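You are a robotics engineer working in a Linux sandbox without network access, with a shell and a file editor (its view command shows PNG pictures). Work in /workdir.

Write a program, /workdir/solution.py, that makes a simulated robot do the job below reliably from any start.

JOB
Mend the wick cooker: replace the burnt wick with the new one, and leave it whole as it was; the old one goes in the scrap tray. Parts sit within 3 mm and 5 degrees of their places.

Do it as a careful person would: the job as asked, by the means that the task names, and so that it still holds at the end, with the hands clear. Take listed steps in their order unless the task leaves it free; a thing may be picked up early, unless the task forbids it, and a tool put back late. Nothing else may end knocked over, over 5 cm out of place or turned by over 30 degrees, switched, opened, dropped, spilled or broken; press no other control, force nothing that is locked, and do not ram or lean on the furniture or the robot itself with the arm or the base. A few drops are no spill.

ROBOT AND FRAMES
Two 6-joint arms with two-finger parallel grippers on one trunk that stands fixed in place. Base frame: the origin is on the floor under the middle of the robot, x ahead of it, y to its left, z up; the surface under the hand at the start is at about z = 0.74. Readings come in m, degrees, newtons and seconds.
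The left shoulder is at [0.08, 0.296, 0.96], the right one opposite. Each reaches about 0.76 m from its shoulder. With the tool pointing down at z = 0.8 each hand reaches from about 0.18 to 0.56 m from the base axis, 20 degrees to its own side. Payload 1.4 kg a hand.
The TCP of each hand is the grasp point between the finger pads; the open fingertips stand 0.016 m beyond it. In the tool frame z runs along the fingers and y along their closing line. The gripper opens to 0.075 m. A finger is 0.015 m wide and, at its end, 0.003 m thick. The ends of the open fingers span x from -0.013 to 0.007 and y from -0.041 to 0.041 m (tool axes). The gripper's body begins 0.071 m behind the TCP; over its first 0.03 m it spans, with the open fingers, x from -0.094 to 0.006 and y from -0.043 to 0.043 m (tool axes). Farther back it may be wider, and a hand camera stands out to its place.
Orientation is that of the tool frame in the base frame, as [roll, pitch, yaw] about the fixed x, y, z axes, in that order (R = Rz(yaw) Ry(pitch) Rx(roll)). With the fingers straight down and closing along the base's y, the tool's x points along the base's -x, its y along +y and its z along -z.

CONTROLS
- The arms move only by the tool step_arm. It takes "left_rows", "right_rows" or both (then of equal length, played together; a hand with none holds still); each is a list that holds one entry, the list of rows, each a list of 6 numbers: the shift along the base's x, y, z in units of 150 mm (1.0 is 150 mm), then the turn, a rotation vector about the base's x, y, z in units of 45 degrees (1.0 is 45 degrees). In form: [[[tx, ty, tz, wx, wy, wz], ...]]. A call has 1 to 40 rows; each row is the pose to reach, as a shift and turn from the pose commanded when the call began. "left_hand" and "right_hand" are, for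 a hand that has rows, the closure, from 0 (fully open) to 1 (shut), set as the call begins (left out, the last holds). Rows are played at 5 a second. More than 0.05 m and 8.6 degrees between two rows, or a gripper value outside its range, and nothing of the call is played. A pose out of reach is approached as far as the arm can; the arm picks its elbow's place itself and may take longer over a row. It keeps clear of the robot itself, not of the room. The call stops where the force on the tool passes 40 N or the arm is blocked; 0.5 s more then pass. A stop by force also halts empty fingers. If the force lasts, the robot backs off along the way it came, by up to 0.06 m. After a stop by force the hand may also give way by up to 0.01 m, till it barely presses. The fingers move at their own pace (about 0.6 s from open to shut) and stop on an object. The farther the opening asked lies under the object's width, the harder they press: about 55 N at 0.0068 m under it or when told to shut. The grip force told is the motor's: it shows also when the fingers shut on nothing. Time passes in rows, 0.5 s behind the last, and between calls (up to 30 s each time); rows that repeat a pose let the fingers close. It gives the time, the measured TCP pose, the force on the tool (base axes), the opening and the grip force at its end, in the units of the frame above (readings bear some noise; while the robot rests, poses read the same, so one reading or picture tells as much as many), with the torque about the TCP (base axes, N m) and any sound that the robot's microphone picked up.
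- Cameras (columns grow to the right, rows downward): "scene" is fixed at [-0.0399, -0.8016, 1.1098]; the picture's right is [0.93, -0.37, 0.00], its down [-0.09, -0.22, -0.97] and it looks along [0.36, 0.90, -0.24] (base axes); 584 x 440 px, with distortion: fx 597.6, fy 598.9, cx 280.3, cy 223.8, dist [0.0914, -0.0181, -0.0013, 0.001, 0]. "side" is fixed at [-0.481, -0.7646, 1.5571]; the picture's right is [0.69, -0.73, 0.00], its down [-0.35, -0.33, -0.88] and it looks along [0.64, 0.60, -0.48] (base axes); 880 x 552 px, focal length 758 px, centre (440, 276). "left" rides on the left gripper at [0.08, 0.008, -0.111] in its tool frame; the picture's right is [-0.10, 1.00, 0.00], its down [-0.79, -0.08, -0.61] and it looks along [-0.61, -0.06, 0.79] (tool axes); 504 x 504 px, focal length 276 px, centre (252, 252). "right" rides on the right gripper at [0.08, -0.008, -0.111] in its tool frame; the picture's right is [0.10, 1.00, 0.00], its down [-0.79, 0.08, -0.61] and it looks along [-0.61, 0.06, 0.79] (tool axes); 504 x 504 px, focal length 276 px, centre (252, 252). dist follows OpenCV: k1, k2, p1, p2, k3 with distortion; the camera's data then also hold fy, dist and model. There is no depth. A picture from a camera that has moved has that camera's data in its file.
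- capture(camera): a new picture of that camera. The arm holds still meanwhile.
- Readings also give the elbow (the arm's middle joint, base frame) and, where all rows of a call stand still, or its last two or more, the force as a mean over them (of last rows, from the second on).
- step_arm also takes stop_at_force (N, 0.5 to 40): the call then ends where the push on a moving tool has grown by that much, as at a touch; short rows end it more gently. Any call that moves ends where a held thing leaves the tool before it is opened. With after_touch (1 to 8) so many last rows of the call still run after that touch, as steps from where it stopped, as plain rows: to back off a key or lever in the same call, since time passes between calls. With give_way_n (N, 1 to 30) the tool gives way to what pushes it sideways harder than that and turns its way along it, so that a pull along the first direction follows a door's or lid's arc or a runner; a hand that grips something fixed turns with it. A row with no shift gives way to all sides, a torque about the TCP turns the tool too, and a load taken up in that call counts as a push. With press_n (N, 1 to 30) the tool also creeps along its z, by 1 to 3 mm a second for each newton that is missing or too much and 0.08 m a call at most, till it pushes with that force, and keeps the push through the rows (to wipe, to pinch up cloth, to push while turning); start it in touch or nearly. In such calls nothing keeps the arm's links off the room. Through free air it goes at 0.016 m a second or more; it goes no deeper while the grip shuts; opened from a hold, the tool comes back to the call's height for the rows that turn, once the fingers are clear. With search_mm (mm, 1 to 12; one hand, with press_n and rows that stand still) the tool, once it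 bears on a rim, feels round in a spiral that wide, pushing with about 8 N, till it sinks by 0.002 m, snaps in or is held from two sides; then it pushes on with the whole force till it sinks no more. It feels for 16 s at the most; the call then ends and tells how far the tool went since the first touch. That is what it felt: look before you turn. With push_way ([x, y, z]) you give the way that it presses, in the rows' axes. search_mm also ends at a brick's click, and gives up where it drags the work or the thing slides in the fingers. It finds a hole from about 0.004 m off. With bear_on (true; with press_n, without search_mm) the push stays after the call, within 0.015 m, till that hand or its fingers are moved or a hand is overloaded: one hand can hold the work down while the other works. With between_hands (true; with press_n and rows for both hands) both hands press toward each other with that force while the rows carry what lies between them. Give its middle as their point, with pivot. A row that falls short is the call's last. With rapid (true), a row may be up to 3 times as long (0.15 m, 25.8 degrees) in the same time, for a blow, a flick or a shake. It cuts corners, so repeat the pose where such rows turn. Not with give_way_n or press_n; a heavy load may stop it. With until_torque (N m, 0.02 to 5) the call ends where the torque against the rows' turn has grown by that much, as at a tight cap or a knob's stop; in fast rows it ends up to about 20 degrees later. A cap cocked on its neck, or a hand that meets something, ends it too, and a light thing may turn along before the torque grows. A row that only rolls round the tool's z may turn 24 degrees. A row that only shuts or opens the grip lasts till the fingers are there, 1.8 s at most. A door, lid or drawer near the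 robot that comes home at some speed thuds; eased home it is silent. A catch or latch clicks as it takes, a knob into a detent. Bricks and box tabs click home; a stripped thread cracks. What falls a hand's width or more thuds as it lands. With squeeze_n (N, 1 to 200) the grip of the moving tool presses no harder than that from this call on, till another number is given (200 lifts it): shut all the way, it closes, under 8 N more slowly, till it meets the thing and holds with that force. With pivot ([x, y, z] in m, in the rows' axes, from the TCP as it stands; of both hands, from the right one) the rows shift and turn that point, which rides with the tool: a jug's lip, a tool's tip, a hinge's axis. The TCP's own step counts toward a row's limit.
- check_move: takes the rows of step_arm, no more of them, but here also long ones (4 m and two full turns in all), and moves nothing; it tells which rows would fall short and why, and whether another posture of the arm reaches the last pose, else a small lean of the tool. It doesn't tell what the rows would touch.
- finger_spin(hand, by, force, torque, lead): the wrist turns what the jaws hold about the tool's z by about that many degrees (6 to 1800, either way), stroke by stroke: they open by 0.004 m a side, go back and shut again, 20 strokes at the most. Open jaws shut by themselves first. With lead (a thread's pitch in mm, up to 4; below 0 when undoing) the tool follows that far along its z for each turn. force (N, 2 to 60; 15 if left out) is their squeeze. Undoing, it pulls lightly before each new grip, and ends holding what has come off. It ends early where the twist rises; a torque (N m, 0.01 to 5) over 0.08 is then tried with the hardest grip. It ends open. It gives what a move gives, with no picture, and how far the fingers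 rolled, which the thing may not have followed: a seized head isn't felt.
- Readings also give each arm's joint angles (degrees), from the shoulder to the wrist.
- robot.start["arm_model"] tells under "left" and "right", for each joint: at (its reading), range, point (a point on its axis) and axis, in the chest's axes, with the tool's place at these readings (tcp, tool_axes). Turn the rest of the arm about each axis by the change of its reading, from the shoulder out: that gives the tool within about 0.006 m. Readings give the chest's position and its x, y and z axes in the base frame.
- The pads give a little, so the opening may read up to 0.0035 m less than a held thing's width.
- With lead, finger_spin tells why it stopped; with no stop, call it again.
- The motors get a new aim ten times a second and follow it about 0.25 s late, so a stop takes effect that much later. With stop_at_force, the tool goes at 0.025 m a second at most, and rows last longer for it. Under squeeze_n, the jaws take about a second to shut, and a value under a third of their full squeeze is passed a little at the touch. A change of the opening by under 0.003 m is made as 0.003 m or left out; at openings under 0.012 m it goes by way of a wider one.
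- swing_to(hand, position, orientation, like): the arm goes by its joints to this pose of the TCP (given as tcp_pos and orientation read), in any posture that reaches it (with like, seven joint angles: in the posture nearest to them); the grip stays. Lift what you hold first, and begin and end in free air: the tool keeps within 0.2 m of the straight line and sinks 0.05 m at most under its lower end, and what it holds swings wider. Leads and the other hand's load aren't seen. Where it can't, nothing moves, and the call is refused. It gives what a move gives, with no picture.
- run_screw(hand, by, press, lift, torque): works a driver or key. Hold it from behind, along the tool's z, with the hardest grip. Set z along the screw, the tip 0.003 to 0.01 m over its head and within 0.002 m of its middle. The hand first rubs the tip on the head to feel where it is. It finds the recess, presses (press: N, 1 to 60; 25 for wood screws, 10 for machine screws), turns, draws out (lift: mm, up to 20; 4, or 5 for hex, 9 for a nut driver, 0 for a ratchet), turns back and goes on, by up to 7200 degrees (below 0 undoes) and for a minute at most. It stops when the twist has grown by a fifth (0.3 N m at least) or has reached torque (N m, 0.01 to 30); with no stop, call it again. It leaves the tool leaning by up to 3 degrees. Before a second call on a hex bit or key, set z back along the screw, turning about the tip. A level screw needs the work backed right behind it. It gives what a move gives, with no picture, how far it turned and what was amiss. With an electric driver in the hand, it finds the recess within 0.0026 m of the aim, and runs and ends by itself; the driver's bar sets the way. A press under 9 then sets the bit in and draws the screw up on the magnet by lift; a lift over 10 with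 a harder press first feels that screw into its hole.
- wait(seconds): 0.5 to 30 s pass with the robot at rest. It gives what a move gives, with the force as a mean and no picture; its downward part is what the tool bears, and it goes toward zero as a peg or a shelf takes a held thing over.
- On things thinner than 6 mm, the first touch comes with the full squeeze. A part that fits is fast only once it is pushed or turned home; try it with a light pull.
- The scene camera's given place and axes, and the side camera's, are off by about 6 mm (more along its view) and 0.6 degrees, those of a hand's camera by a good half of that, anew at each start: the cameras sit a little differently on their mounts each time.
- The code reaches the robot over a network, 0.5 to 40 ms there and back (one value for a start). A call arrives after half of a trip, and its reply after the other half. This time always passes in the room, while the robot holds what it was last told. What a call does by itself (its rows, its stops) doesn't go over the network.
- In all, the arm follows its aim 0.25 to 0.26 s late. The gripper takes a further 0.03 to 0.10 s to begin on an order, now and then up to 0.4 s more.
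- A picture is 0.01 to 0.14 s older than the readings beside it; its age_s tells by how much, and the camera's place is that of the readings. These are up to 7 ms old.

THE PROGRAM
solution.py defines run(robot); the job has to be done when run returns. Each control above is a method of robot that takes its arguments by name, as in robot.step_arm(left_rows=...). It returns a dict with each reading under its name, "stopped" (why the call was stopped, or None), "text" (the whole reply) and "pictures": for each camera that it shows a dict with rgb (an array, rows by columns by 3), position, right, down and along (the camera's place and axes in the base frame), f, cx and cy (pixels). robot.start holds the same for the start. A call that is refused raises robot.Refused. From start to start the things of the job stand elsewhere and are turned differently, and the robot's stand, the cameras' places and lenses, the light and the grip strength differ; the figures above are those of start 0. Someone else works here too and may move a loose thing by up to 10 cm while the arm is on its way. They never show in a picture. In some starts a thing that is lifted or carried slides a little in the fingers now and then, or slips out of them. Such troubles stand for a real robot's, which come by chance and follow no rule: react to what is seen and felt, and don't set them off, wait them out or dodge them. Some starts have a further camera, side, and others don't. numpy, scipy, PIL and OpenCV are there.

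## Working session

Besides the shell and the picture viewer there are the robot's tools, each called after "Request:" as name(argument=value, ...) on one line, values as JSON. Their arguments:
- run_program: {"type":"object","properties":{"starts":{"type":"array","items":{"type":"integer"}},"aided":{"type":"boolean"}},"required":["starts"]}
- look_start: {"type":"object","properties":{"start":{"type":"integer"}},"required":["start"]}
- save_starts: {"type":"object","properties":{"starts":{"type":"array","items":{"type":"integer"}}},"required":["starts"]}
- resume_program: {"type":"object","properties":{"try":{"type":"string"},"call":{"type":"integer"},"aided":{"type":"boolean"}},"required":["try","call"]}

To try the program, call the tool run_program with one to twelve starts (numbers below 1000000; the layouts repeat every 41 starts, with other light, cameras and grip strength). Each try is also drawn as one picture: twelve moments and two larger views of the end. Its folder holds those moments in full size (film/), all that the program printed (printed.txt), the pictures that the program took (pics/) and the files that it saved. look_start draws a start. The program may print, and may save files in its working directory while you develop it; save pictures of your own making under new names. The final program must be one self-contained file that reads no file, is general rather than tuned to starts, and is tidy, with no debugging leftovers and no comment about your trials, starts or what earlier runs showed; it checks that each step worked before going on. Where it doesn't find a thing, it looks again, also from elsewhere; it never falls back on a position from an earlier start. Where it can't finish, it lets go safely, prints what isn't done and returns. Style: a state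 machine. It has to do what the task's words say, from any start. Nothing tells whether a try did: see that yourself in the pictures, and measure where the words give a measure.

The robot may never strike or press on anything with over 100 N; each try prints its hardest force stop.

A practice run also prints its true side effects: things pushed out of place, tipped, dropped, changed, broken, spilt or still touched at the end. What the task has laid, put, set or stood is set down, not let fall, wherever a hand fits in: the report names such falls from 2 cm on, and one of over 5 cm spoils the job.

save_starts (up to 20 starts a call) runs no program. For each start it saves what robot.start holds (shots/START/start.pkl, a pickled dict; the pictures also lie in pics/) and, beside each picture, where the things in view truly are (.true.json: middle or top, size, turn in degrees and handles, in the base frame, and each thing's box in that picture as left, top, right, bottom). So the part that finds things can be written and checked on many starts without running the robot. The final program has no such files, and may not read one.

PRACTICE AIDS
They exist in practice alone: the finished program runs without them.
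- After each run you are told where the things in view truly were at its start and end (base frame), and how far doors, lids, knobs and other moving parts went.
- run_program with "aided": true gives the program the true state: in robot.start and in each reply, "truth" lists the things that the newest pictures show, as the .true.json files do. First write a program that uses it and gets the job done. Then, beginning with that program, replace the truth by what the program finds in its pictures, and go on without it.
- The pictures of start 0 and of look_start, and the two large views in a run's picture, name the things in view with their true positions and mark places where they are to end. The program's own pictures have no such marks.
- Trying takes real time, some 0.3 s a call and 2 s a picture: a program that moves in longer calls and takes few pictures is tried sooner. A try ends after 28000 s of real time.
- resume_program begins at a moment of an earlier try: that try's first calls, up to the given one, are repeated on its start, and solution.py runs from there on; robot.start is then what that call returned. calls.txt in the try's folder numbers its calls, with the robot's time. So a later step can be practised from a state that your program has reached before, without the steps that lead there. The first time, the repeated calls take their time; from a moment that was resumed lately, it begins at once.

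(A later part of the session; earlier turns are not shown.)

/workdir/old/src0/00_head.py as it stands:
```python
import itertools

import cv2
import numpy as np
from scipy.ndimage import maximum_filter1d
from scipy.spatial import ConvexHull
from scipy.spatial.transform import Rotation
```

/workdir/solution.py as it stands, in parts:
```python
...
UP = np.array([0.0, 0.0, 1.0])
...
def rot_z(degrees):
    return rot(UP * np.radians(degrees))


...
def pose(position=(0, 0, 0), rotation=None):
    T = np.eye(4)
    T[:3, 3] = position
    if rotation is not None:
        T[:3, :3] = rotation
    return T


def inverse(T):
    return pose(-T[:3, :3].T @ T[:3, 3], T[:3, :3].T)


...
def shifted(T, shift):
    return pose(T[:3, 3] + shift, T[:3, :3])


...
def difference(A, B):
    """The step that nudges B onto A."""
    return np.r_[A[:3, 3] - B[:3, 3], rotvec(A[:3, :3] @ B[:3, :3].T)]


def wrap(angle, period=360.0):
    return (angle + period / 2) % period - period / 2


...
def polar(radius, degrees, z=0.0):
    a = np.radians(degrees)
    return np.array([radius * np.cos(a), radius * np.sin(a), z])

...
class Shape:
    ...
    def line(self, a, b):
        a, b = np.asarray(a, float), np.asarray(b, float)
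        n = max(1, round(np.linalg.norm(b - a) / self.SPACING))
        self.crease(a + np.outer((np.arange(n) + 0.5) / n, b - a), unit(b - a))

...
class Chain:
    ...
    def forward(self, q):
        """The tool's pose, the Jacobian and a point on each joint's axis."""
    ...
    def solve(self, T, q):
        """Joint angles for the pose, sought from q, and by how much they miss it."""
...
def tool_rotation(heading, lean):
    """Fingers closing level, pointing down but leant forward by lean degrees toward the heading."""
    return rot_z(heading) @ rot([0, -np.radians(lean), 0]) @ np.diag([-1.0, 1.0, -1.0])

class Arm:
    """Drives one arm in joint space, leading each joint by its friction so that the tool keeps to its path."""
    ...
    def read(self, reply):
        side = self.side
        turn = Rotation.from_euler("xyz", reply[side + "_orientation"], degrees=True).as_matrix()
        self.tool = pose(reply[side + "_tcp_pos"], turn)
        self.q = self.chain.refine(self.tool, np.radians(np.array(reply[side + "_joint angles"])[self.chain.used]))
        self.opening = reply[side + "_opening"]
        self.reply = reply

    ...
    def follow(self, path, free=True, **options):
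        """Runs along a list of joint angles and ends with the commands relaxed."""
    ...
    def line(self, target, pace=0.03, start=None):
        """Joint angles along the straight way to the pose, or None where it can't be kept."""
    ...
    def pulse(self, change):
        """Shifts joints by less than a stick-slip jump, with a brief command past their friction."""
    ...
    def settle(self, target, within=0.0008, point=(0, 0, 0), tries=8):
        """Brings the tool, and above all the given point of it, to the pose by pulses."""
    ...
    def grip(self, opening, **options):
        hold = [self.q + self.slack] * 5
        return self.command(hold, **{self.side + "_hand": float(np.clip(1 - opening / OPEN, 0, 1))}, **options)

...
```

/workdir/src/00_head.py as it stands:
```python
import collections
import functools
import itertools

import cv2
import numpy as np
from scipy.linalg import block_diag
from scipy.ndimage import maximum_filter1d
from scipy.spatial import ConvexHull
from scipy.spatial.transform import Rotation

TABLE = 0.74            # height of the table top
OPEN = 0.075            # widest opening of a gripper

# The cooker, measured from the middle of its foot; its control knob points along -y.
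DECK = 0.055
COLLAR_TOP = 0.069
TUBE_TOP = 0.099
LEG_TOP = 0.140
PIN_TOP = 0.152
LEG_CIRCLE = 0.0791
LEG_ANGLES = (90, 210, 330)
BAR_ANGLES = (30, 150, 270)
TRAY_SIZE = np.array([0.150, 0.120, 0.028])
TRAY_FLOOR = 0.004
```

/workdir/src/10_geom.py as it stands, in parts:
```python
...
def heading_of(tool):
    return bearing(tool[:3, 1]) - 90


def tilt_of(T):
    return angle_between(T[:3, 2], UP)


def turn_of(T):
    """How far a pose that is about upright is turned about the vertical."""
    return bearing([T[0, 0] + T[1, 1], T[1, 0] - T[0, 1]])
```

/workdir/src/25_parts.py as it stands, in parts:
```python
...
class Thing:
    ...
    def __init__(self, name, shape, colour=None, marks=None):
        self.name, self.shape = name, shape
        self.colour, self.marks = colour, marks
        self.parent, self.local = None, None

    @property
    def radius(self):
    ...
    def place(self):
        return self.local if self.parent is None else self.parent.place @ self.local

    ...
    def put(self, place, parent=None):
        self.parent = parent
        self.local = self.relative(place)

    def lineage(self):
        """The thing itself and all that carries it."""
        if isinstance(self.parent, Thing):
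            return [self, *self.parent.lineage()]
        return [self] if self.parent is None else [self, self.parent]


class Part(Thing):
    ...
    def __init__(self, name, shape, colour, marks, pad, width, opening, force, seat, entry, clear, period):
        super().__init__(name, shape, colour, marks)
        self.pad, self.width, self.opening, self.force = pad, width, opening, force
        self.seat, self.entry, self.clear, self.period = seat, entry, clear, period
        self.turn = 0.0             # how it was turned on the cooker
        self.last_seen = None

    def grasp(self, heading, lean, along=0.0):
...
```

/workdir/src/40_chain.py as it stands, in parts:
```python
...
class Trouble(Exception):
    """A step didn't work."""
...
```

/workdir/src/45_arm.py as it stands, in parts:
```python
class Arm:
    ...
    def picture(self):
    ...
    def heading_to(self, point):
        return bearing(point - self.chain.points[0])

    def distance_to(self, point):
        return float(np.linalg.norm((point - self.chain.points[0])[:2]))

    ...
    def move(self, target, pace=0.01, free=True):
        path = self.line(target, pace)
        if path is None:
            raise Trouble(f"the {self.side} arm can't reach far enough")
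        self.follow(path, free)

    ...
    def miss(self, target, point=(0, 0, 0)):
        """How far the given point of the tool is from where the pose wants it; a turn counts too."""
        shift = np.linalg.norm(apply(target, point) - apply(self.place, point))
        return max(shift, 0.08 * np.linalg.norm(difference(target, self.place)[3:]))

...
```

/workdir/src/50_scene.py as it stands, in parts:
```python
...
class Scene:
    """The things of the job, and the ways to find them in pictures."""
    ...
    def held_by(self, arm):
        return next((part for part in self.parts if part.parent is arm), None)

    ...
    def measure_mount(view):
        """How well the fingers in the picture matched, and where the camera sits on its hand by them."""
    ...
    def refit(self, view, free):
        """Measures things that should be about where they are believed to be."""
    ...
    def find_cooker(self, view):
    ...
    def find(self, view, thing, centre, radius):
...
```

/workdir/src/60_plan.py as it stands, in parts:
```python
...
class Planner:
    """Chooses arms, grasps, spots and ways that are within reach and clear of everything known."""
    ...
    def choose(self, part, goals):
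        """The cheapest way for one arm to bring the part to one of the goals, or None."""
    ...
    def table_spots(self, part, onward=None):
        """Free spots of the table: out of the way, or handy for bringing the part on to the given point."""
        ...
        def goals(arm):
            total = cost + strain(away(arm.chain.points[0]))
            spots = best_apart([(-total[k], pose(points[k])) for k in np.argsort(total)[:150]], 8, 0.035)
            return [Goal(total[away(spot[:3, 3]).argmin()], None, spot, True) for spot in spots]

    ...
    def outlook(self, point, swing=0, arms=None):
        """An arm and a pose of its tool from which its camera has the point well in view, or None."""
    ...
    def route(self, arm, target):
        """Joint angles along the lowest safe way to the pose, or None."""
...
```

```bash
cd /workdir; cat > src/70_skills.py <<'E'
# ---------------------------------------------------------------- handling

class Hands:
    """Looking, picking, setting down and seating, each checked by a picture."""

    def __init__(self, robot):
        self.arms = [Arm(robot, "left"), Arm(robot, "right")]
        self.scene = Scene()
        self.planner = Planner(self.scene, self.arms)

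    # ---- getting about

    def travel(self, arm, target):
        path = self.planner.route(arm, target)
        if path is None:
            raise Trouble(f"the {arm.side} hand has no clear way")
        arm.follow(path)

    @staticmethod
    def lookout(arm, inward):
        """A high pose near the shoulder, turned toward the other arm by so many degrees."""
        heading = inward if arm.side == "right" else -inward
        return pose([*(arm.chain.points[0] + polar(0.26, heading))[:2], 1.03], tool_rotation(heading, 12))

    def rest(self, arm):
        target = self.lookout(arm, -45)
        if np.linalg.norm((target - arm.place)[:3, 3]) > 0.04:
            self.travel(arm, target)

    def make_way_for(self, arm):
        for other in self.arms:
            if other is not arm:
                self.rest(other)

    # ---- seeing

    def look(self, arm):
        return self.scene.look(arm)

    def measure(self, arm, thing):
        """Measures a thing, with what carries it and what the hand holds, from where the hand is."""
        scene, view = self.scene, self.look(arm)
        base, load = thing.lineage()[-1], scene.held_by(arm)
        free = {base: STANDING}
        if thing is not base:
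            free[thing] = SEATED
        if load:
            free[load] = HELD
        if scene.refit(view, free):
            return view
        if load:
            self.check_load(arm, view)
        if scene.find(view, base, base.place[:3, 3], 0.14) and scene.refit(view, free):
            return view
        if not scene.refit(view, {base: STANDING}):
            thing = base
        self.lose(thing)
        raise Trouble(f"the {thing.name} isn't where it was")

    @staticmethod
    def lose(thing):
        thing.last_seen = thing.place[:3, 3]
        thing.parent, thing.local = None, None

    def check_load(self, arm, view=None):
        """Measures how the part lies in the fingers."""
        part = self.scene.held_by(arm)
        if abs(arm.opening - part.width) > 0.004:
            raise Trouble(f"the {part.name} isn't between the fingers")
        if not self.scene.refit(view or self.look(arm), {part: HELD}):
            raise Trouble(f"the {part.name} doesn't show in the hand")

    def search(self, thing):
        """Looks for a thing, first where it was last seen and then all over the table."""
        scene, spot = self.scene, thing.last_seen
        looks = []
        if spot is not None:
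            spot = np.r_[spot[:2], TABLE + 0.03]
            looks = [self.planner.outlook(spot, swing, [arm]) for swing in (0, 40, -40)
                     for arm in sorted(self.arms, key=lambda arm: arm.distance_to(spot))]
        looks += [(arm, self.lookout(arm, inward)) for arm in self.arms for inward in (-20, 10, 35, 60)]
        for arm, tool in filter(None, looks):
            if scene.held_by(arm):
                continue
            self.make_way_for(arm)
            self.travel(arm, tool)
            if scene.find(self.look(arm), thing, (0.45, 0.0), 0.7):
                return
        raise Trouble(f"the {thing.name} can't be found")

    # ---- taking and leaving

    def pick(self, arm, part, grasp):
        self.make_way_for(arm)
        planned = part.place
        self.travel(arm, shifted(planned @ grasp, HOVER * UP))
        arm.grip(part.opening)
        self.measure(arm, part)
        if np.linalg.norm((part.place - planned)[:3, 3]) > 0.03:
            raise Trouble(f"the {part.name} has been moved")
        for height, within in ((0.028, 0.003), (0.0, 0.0015)):
            arm.move(shifted(part.place @ grasp, height * UP), 0.008)
            for _ in range(3):
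                arm.settle(shifted(part.place @ grasp, height * UP), within)
                self.measure(arm, part)
                if arm.miss(shifted(part.place @ grasp, height * UP)) < within + 0.001:
                    break
            if arm.miss(shifted(part.place @ grasp, height * UP)) > 0.006:
                raise Trouble(f"the fingers don't get around the {part.name}")
        on_cooker = part.parent is self.scene.cooker
        if on_cooker and not part.moved:
            part.turn = turn_of(part.local)
        rise = part.clear - part.local[2, 3] if on_cooker else 0.03
        arm.grip(0, part.force, rows=8)
        part.put(part.place, arm)
        part.moved = True
        self.check_load(arm)
        arm.move(shifted(arm.place, min(rise, 0.02) * UP), 0.004, free=not on_cooker)
        if rise > 0.022:
            arm.move(shifted(arm.place, (rise - 0.02) * UP), 0.006, free=not on_cooker)
        self.check_load(arm)

    def lower(self, arm, tool_at, height, depth):
        """Lowers the load to the given height and on till it is borne, at most by depth. True if it is."""
        for reach in np.arange(0.004, depth + 0.001, 0.004):
            target = tool_at(height - reach)
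            arm.move(target, 0.004, free=False)
            if arm.place[2, 3] - target[2, 3] > 0.0055:
                return True
        return False

    def release(self, arm, part, parent):
        arm.grip(part.opening, part.force)
        part.put(part.place, parent)
        arm.move(shifted(arm.place, HOVER * UP), 0.008)

    def set_down(self, arm, part, parent, place):
        """Stands the held part on the table or in the tray."""
        local = place if parent is None else inverse(parent.place) @ place

        def tool_at(height):
            return shifted(local if parent is None else parent.place @ local, height * UP) @ inverse(part.local)

        hover = 0.02 if parent is None else TRAY_SIZE[2] + 0.022
        self.travel(arm, tool_at(hover))
        if parent is None:
            self.check_load(arm)
        else:
            self.measure(arm, parent)
            self.travel(arm, tool_at(hover))
        arm.move(tool_at(0.012), 0.006)
        if not self.lower(arm, tool_at, 0.0, 0.024):
            self.scene.table.barred |= self.scene.table.within(place[:3, 3], 0.05)
            raise Trouble(f"nothing bears the {part.name} there")
        self.release(arm, part, parent)
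        part.local = pose([*part.local[:2, 3], local[2, 3]], rot_z(turn_of(part.local)))
        self.measure(arm, part)

    def seat(self, arm, part, place):
        """Lines the held part up over its seat by the camera, eases it in and lowers it home."""
        cooker = self.scene.cooker
        turn = rot_z(turn_of(inverse(cooker.place) @ place))

        def tool_at(height):
            return cooker.place @ pose(height * UP, turn) @ inverse(part.local)

        def offset():
            return inverse(cooker.place) @ part.place

        def line_up(height, within):
            for _ in range(5):
                arm.settle(tool_at(height), within, part.local[:3, 3])
                self.measure(arm, cooker)
                if arm.miss(tool_at(height), part.local[:3, 3]) < within + 0.0004:
                    return

        self.travel(arm, tool_at(part.clear))
        self.measure(arm, cooker)
        self.travel(arm, tool_at(part.clear))
        if part.clear - part.entry > 0.03:
            line_up(part.clear - 0.01, 0.002)
        arm.move(tool_at(part.entry + 0.009), 0.006)
        self.measure(arm, cooker)
        line_up(part.entry + 0.004, 0.0007)
        for _ in range(7):
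            height = offset()[2, 3]
            if height < part.entry - 0.005:
                break
            arm.pulse(arm.chain.solve(tool_at(height - 0.0025), arm.q)[0] - arm.q, free=height > part.entry + 0.003)
        self.measure(arm, cooker)
        if offset()[2, 3] > part.entry - 0.003:
            raise Trouble(f"the {part.name} doesn't enter its seat")
        for extra in (0.002, 0.005, 0.009):
            arm.move(tool_at(part.seat - extra), 0.004, free=False)
            self.measure(arm, cooker)
            if offset()[2, 3] < part.seat + 0.0012:
                break
        else:
            if offset()[2, 3] > part.seat + 0.004:
                raise Trouble(f"the {part.name} doesn't go home")
        self.release(arm, part, cooker)
        part.local = pose(part.seat * UP, turn)
        self.measure(arm, part)

    def bring(self, part, goals, onward=None):
        """Takes the part to one of the goals, or, where that is out of easy reach, a stage toward the point onward."""
        planner = self.planner
        plan = planner.choose(part, goals(part))
        if onward is not None and (plan is None or plan.cost > 4.5) and part.stages < 3:
            stage = planner.choose(part, planner.table_spots(part, onward))
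            if stage and (plan is None or stage.cost + 2 < plan.cost):
                plan, part.stages = stage, part.stages + 1
        if plan is None and isinstance(part.parent, Arm):
            plan = planner.choose(part, planner.table_spots(part))
        if plan is None:
            raise Trouble(f"there is no way to move the {part.name}")
        if part.parent is not plan.arm:
            self.pick(plan.arm, part, plan.grasp)
        if plan.parent is self.scene.cooker:
            self.seat(plan.arm, part, plan.place)
        else:
            self.set_down(plan.arm, part, plan.parent, plan.place)

    def recover(self):
        """After a trouble: finds out what the hands hold and takes them up and out of harm's way."""
        for arm in self.arms:
            part = self.scene.held_by(arm)
            if part:
                arm.grip(0, part.force)
                try:
                    self.check_load(arm)
                except Trouble:
                    self.lose(part)
                    arm.grip(part.opening)
            low = part.place[2, 3] < TABLE + part.clear if part and part.known else arm.place[2, 3] < CRUISE
            path = low and arm.line(shifted(arm.place, 0.04 * UP), 0.006)
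            if path:
                arm.follow(path, free=False)


E
cat > src/80_job.py <<'E'
# ---------------------------------------------------------------- the job

class Job:
    """The state machine. Each state does one step and names the next."""

    TRIES = 8

    def __init__(self, robot):
        self.robot = robot
        self.hands = Hands(robot)
        self.scene, self.planner = self.hands.scene, self.hands.planner

    def run(self):
        state, troubles = self.prepare, collections.Counter()
        while state:
            try:
                state = state()
            except (Trouble, self.robot.Refused) as trouble:
                print(f"{state.__name__}: {trouble}")
                troubles[state.__name__] += 1
                with contextlib.suppress(Trouble, self.robot.Refused):
                    self.hands.recover()
                if troubles[state.__name__] >= self.TRIES:
                    state = None if state == self.give_up else self.give_up

    def prepare(self):
        """Takes both arms aside and finds where each camera sits on its hand."""
        for arm in self.hands.arms:
            mounts = [self.scene.measure_mount(self.hands.look(arm))]
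            self.hands.rest(arm)
            mounts.append(self.scene.measure_mount(self.hands.look(arm)))
            arm.mount = max(mounts, key=lambda mount: mount[0])[1]
            arm.grip(0.01)
        return self.survey

    def survey(self):
        """Finds the cooker, the tray, the new wick and the free table, and calibrates both arms on the cooker."""
        hands, scene = self.hands, self.scene
        for arm, turns in zip(hands.arms, ((20, 55, -15), (40, 5))):
            hands.make_way_for(arm)
            calibrated = False
            for inward in turns:
                hands.travel(arm, hands.lookout(arm, inward))
                view = hands.look(arm)
                known = scene.cooker.local
                if calibrated:
                    scene.refit(view, {scene.cooker: STEADY})
                elif scene.find_cooker(view):
                    calibrated = True
                    if known is not None:
                        scene.cooker.local = known
                        scene.refit(view, {scene.cooker: STEADY})
                for thing in (scene.tray, scene.fresh):
                    if not thing.known:
                        scene.find(view, thing, (0.45, 0.0), 0.7)
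                if calibrated:
                    scene.table.add(view, scene.cooker)
        return self.lift_support

    def require(self, *things):
        """Makes sure that the places of these things and of the cooker are known."""
        for thing in (self.scene.cooker, *things):
            if not thing.known:
                self.hands.search(thing)

    def park(self, part):
        self.require(self.scene.tray, self.scene.fresh, part)
        while part.parent is not None:
            self.hands.bring(part, self.planner.table_spots)

    def deliver(self, part, home, goals):
        self.require(home, part)
        while part.parent is not home:
            self.hands.bring(part, goals, home.place[:3, 3])

    def lift_support(self):
        self.park(self.scene.support)
        return self.lift_chimney

    def lift_chimney(self):
        self.park(self.scene.chimney)
        return self.scrap_burnt_wick

    def scrap_burnt_wick(self):
        self.deliver(self.scene.burnt, self.scene.tray, self.planner.tray_spots)
        return self.fit_new_wick

    def fit_new_wick(self):
        self.deliver(self.scene.fresh, self.scene.cooker, self.planner.seats)
        return self.fit_chimney

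    def fit_chimney(self):
        self.deliver(self.scene.chimney, self.scene.cooker, self.planner.seats)
        return self.fit_support

    def fit_support(self):
        self.deliver(self.scene.support, self.scene.cooker, self.planner.seats)
        return self.withdraw

    def withdraw(self):
        for arm in self.hands.arms:
            self.hands.rest(arm)
        print("The cooker has its new wick and is whole again; the burnt wick is in the scrap tray.")

    def give_up(self):
        print("Not done")


def run(robot):
    Job(robot).run()
E
sed -i 's/^import collections$/import collections\nimport contextlib/' src/00_head.py
python3 - <<'E'
s=open('/workdir/src/25_parts.py').read()
s=s.replace('''        self.last_seen = None
''','''        self.moved, self.stages = False, 0
''').replace('''        self.parent, self.local = None, None
''','''        self.parent, self.local = None, None
        self.last_seen = None
''')
open('/workdir/src/25_parts.py','w').write(s)
E
cat > dev.py <<'E'


# ======== development logging
import pickle as _pk, time as _tm, traceback as _tb
np.set_printoptions(suppress=True,precision=1,linewidth=200,formatter={'float':lambda x:'%.1f'%x})
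_K=np.repeat([1e3,57.3],3); _L=open('log.txt','w'); _views=[]; _st={'n':0,'t':0,'t0':_tm.time()}
def _log(*a): print(f"[{_st['n']} {_st['t']:.0f}s]",*a,file=_L,flush=True)
def _wrap(cls,name,before=None,after=None):
    f=getattr(cls,name); static=isinstance(cls.__dict__[name],staticmethod)
    def g(*a,**k):
        c=before(*a,**k) if before else None
        r=f(*a,**k)
        if after: after(r,c,*a,**k)
        return r
    g.__name__=name; setattr(cls,name,staticmethod(g) if static else g)
def _snap(things): return [(t.name,None if t.parent is None else getattr(t.parent,'name','arm_'+getattr(t.parent,'side','')),t.local) for t in things]
def _look(v,c,sc,arm):
    _views.append(dict(call=_st['n'],side=arm.side,reading=arm.reading,offsets=arm.offsets,doubt=arm.doubt,mount=arm.mount,opening=arm.opening,things=_snap(sc.things),focal=v.focal,centre=v.centre)); v.rec=_views[-1]; _st['sc']=sc
    _log('LOOK',len(_views)-1,arm.side,arm.place[:3,3]*1e3)
_wrap(Scene,'look',after=_look)
def _acc(r,c,f):
    v=f.view; v.rec['after']=(v.arm.offsets,_snap(v.things)); out=[]
    for t,p in zip(f.free,c):
        s=f'{t.name} q{f.matches[t]:.2f}'+('' if p is None else f' d{difference(t.local,p)*_K}' )
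        if t.parent is None: s+=f' at{t.place[:2,3]*1e3} {turn_of(t.place):.1f}'
        elif isinstance(t.parent,Arm) and _st['sc'].cooker in f.free: o=inverse(_st['sc'].cooker.place)@t.place; s+=f' REL{o[:3,3]*1e3} tilt{tilt_of(o):.1f} turn{turn_of(o):.1f}'
        elif isinstance(t.parent,Arm): s+=f' z{(t.place[2,3]-TABLE)*1e3:.1f} tilt{tilt_of(t.place):.1f}'
        else: s+=f' loc{t.local[:3,3]*1e3} tilt{tilt_of(t.local):.1f} turn{turn_of(t.local):.1f}'
        out.append(s)
    _log('   fit',' | '.join(out),'off',np.degrees(v.arm.offsets))
_wrap(Fit,'accept',lambda f:[t.local for t in f.free],_acc)
def _ab(r,c,fits):
    if not r: _log('   nofit',[(round(f.quality,2),round(f.score,2)) for f in fits][:8])
_oab=Scene.accept_best
def _accept_best(fits):
    fits=list(fits); r=_oab(fits); _ab(r,None,fits); return r
Scene.accept_best=staticmethod(_accept_best)
_wrap(Scene,'measure_mount',after=lambda r,c,v:_log('   mount',round(r[0],2),difference(r[1],v.arm.mount)*_K))
_wrap(Arm,'follow',lambda a,p,free=True:a.q,lambda r,c,a,p,free=True:_log('  follow',a.side[0],len(p),'' if free else 'contact','err',difference(a.place,a.chain.forward(p[-1])[0])[:3]*1e3,'jerr',np.degrees(a.q-p[-1])*10,'run',np.degrees(p[-1]-c)))
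_pul=[]
_wrap(Arm,'pulse',lambda a,ch,free=True:(a.q,a.place,a.breakaway.copy()),lambda r,c,a,ch,free=True:(_pul.append((a.side,ch,a.q-c[0],c[2],free,c[0],a.play.copy())),_st.get('in') or _log('  pulse want',(a.jacobian@ch)[:3]*1e3,'got',difference(a.place,c[1])[:3]*1e3)))
_wrap(Arm,'settle',lambda a,T,w,point=(0,0,0),tries=10:(_st.__setitem__('in',1),_st['n'],a.miss(T,point)),lambda r,c,a,*x,**k:(_st.__setitem__('in',0),_log(f'  settle {c[2]*1e3:.1f}->{r*1e3:.1f} in {_st["n"]-c[1]}')))
_wrap(Arm,'grip',after=lambda r,c,a,o,*x,**k:_log('  grip',a.side[0],o,'->',a.opening))
def _pl(p,c,pl,part,goals):
    if p is None: return _log(' plan',part.name,'NONE')
    T=p.place@p.grasp; _log(' plan',part.name,p.arm.side,f'cost {p.cost:.1f} lean {180-tilt_of(T):.0f} swing {wrap(heading_of(T)-p.arm.heading_to(T[:3,3])):.0f} to',getattr(p.parent,'name','table'),p.place[:3,3]*1e3)
_wrap(Planner,'choose',after=_pl)
for _n in('pick','set_down','seat','search','recover'): _wrap(Hands,_n,lambda h,*a,_n=_n,**k:_log('==',_n,*[getattr(x,'name',getattr(x,'side','')) for x in a]))
_ti=Trouble.__init__
def _tinit(s,m): _ti(s,m); _log('!!TROUBLE',m)
Trouble.__init__=_tinit
class _R:
    def __init__(s,r): s.r=r; s.start=r.start; s.Refused=r.Refused
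    def __getattr__(s,n):
        def g(**k):
            _st['n']+=1
            try: r=getattr(s.r,n)(**k)
            except s.r.Refused as e: _log('!!REFUSED',e); raise
            _st['t']=r.get('time_s') or _st['t']
            txt=[l for l in r['text'].split('\n') if any(w in l.lower() for w in('sound','heard','short','thud','click'))]
            if txt or r.get('stopped'): _log('!!TEXT',r.get('stopped'),txt)
            return r
        return g
def run(robot):
    job=Job(_R(robot))
    try: job.run()
    except Exception: _tb.print_exc(file=_L); print(_tb.format_exc()[-600:])
    finally:
        print('calls',_st['n'],'looks',len(_views),'robot s',_st['t'],'real s',round(_tm.time()-_st['t0']),'cpu',round(_tm.process_time()))
        _pk.dump(dict(views=_views,pulses=_pul,bare=job.scene.table.bare,start={k:v for k,v in robot.start.items() if k not in('pictures','truth')}),open('rec.pkl','wb')); _L.flush()
E
cat > mk.sh <<'E'
#!/bin/sh
cd /workdir; cat src/*.py > solution.py; [ "$1" = final ] || cat dev.py >> solution.py; python3 -c "import ast;ast.parse(open('solution.py').read())"; wc -l solution.py
E
chmod +x mk.sh; ./mk.sh
```

```text
1692 solution.py
```

Request:
run_program(starts=[8])

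```text
start 8: the program ran to its end; ended at 214 s after 132 calls; force stops 0; side effects: stove wick is still touched; picture: runs/008_start8/film.png
truly, at the start (base frame, m): wick cooker middle [0.389, 0.145, 0.816], turned -45.0 degrees; new wick middle [0.497, -0.065, 0.765], turned -139.0 degrees; burner chimney middle [0.394, 0.15, 0.844], turned -45.0 degrees; pan support middle [0.395, 0.15, 0.897], turned -45.0 degrees; burnt wick middle [0.394, 0.15, 0.82], turned -45.0 degrees; stove scrap top [0.35, -0.13, 0.744], turned -90.0 degrees; scrap tray middle [0.35, -0.13, 0.754], turned -90.0 degrees
truly, at the end (base frame, m): wick cooker middle [0.389, 0.145, 0.816], turned -45.0 degrees; new wick middle [0.485, -0.056, 0.841], turned -139.0 degrees; burner chimney middle [0.346, 0.457, 0.789], turned 31.0 degrees; pan support middle [0.509, 0.388, 0.757], turned -18.0 degrees; burnt wick middle [0.351, -0.129, 0.769], turned -52.0 degrees; stove scrap top [0.35, -0.13, 0.744], turned -90.0 degrees; scrap tray middle [0.35, -0.13, 0.754], turned -90.0 degrees; cooker leaflet middle [0.75, 0.168, 0.873], turned -100.0 degrees
fit_new_wick: the left hand has no clear way
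fit_new_wick: the left hand has no clear way
fit_new_wick: the left hand has no clear way
fit_new_wick: the left hand has no clear way
fit_new_wick: the left hand has no clear way
fit_new_wick: the left hand has no clear way
fit_new_wick: the left hand has no clear way
fit_new_wick: the left hand has no clear way
Not done
calls 132 looks 44 robot s 213.6 real s 245 cpu 17
```

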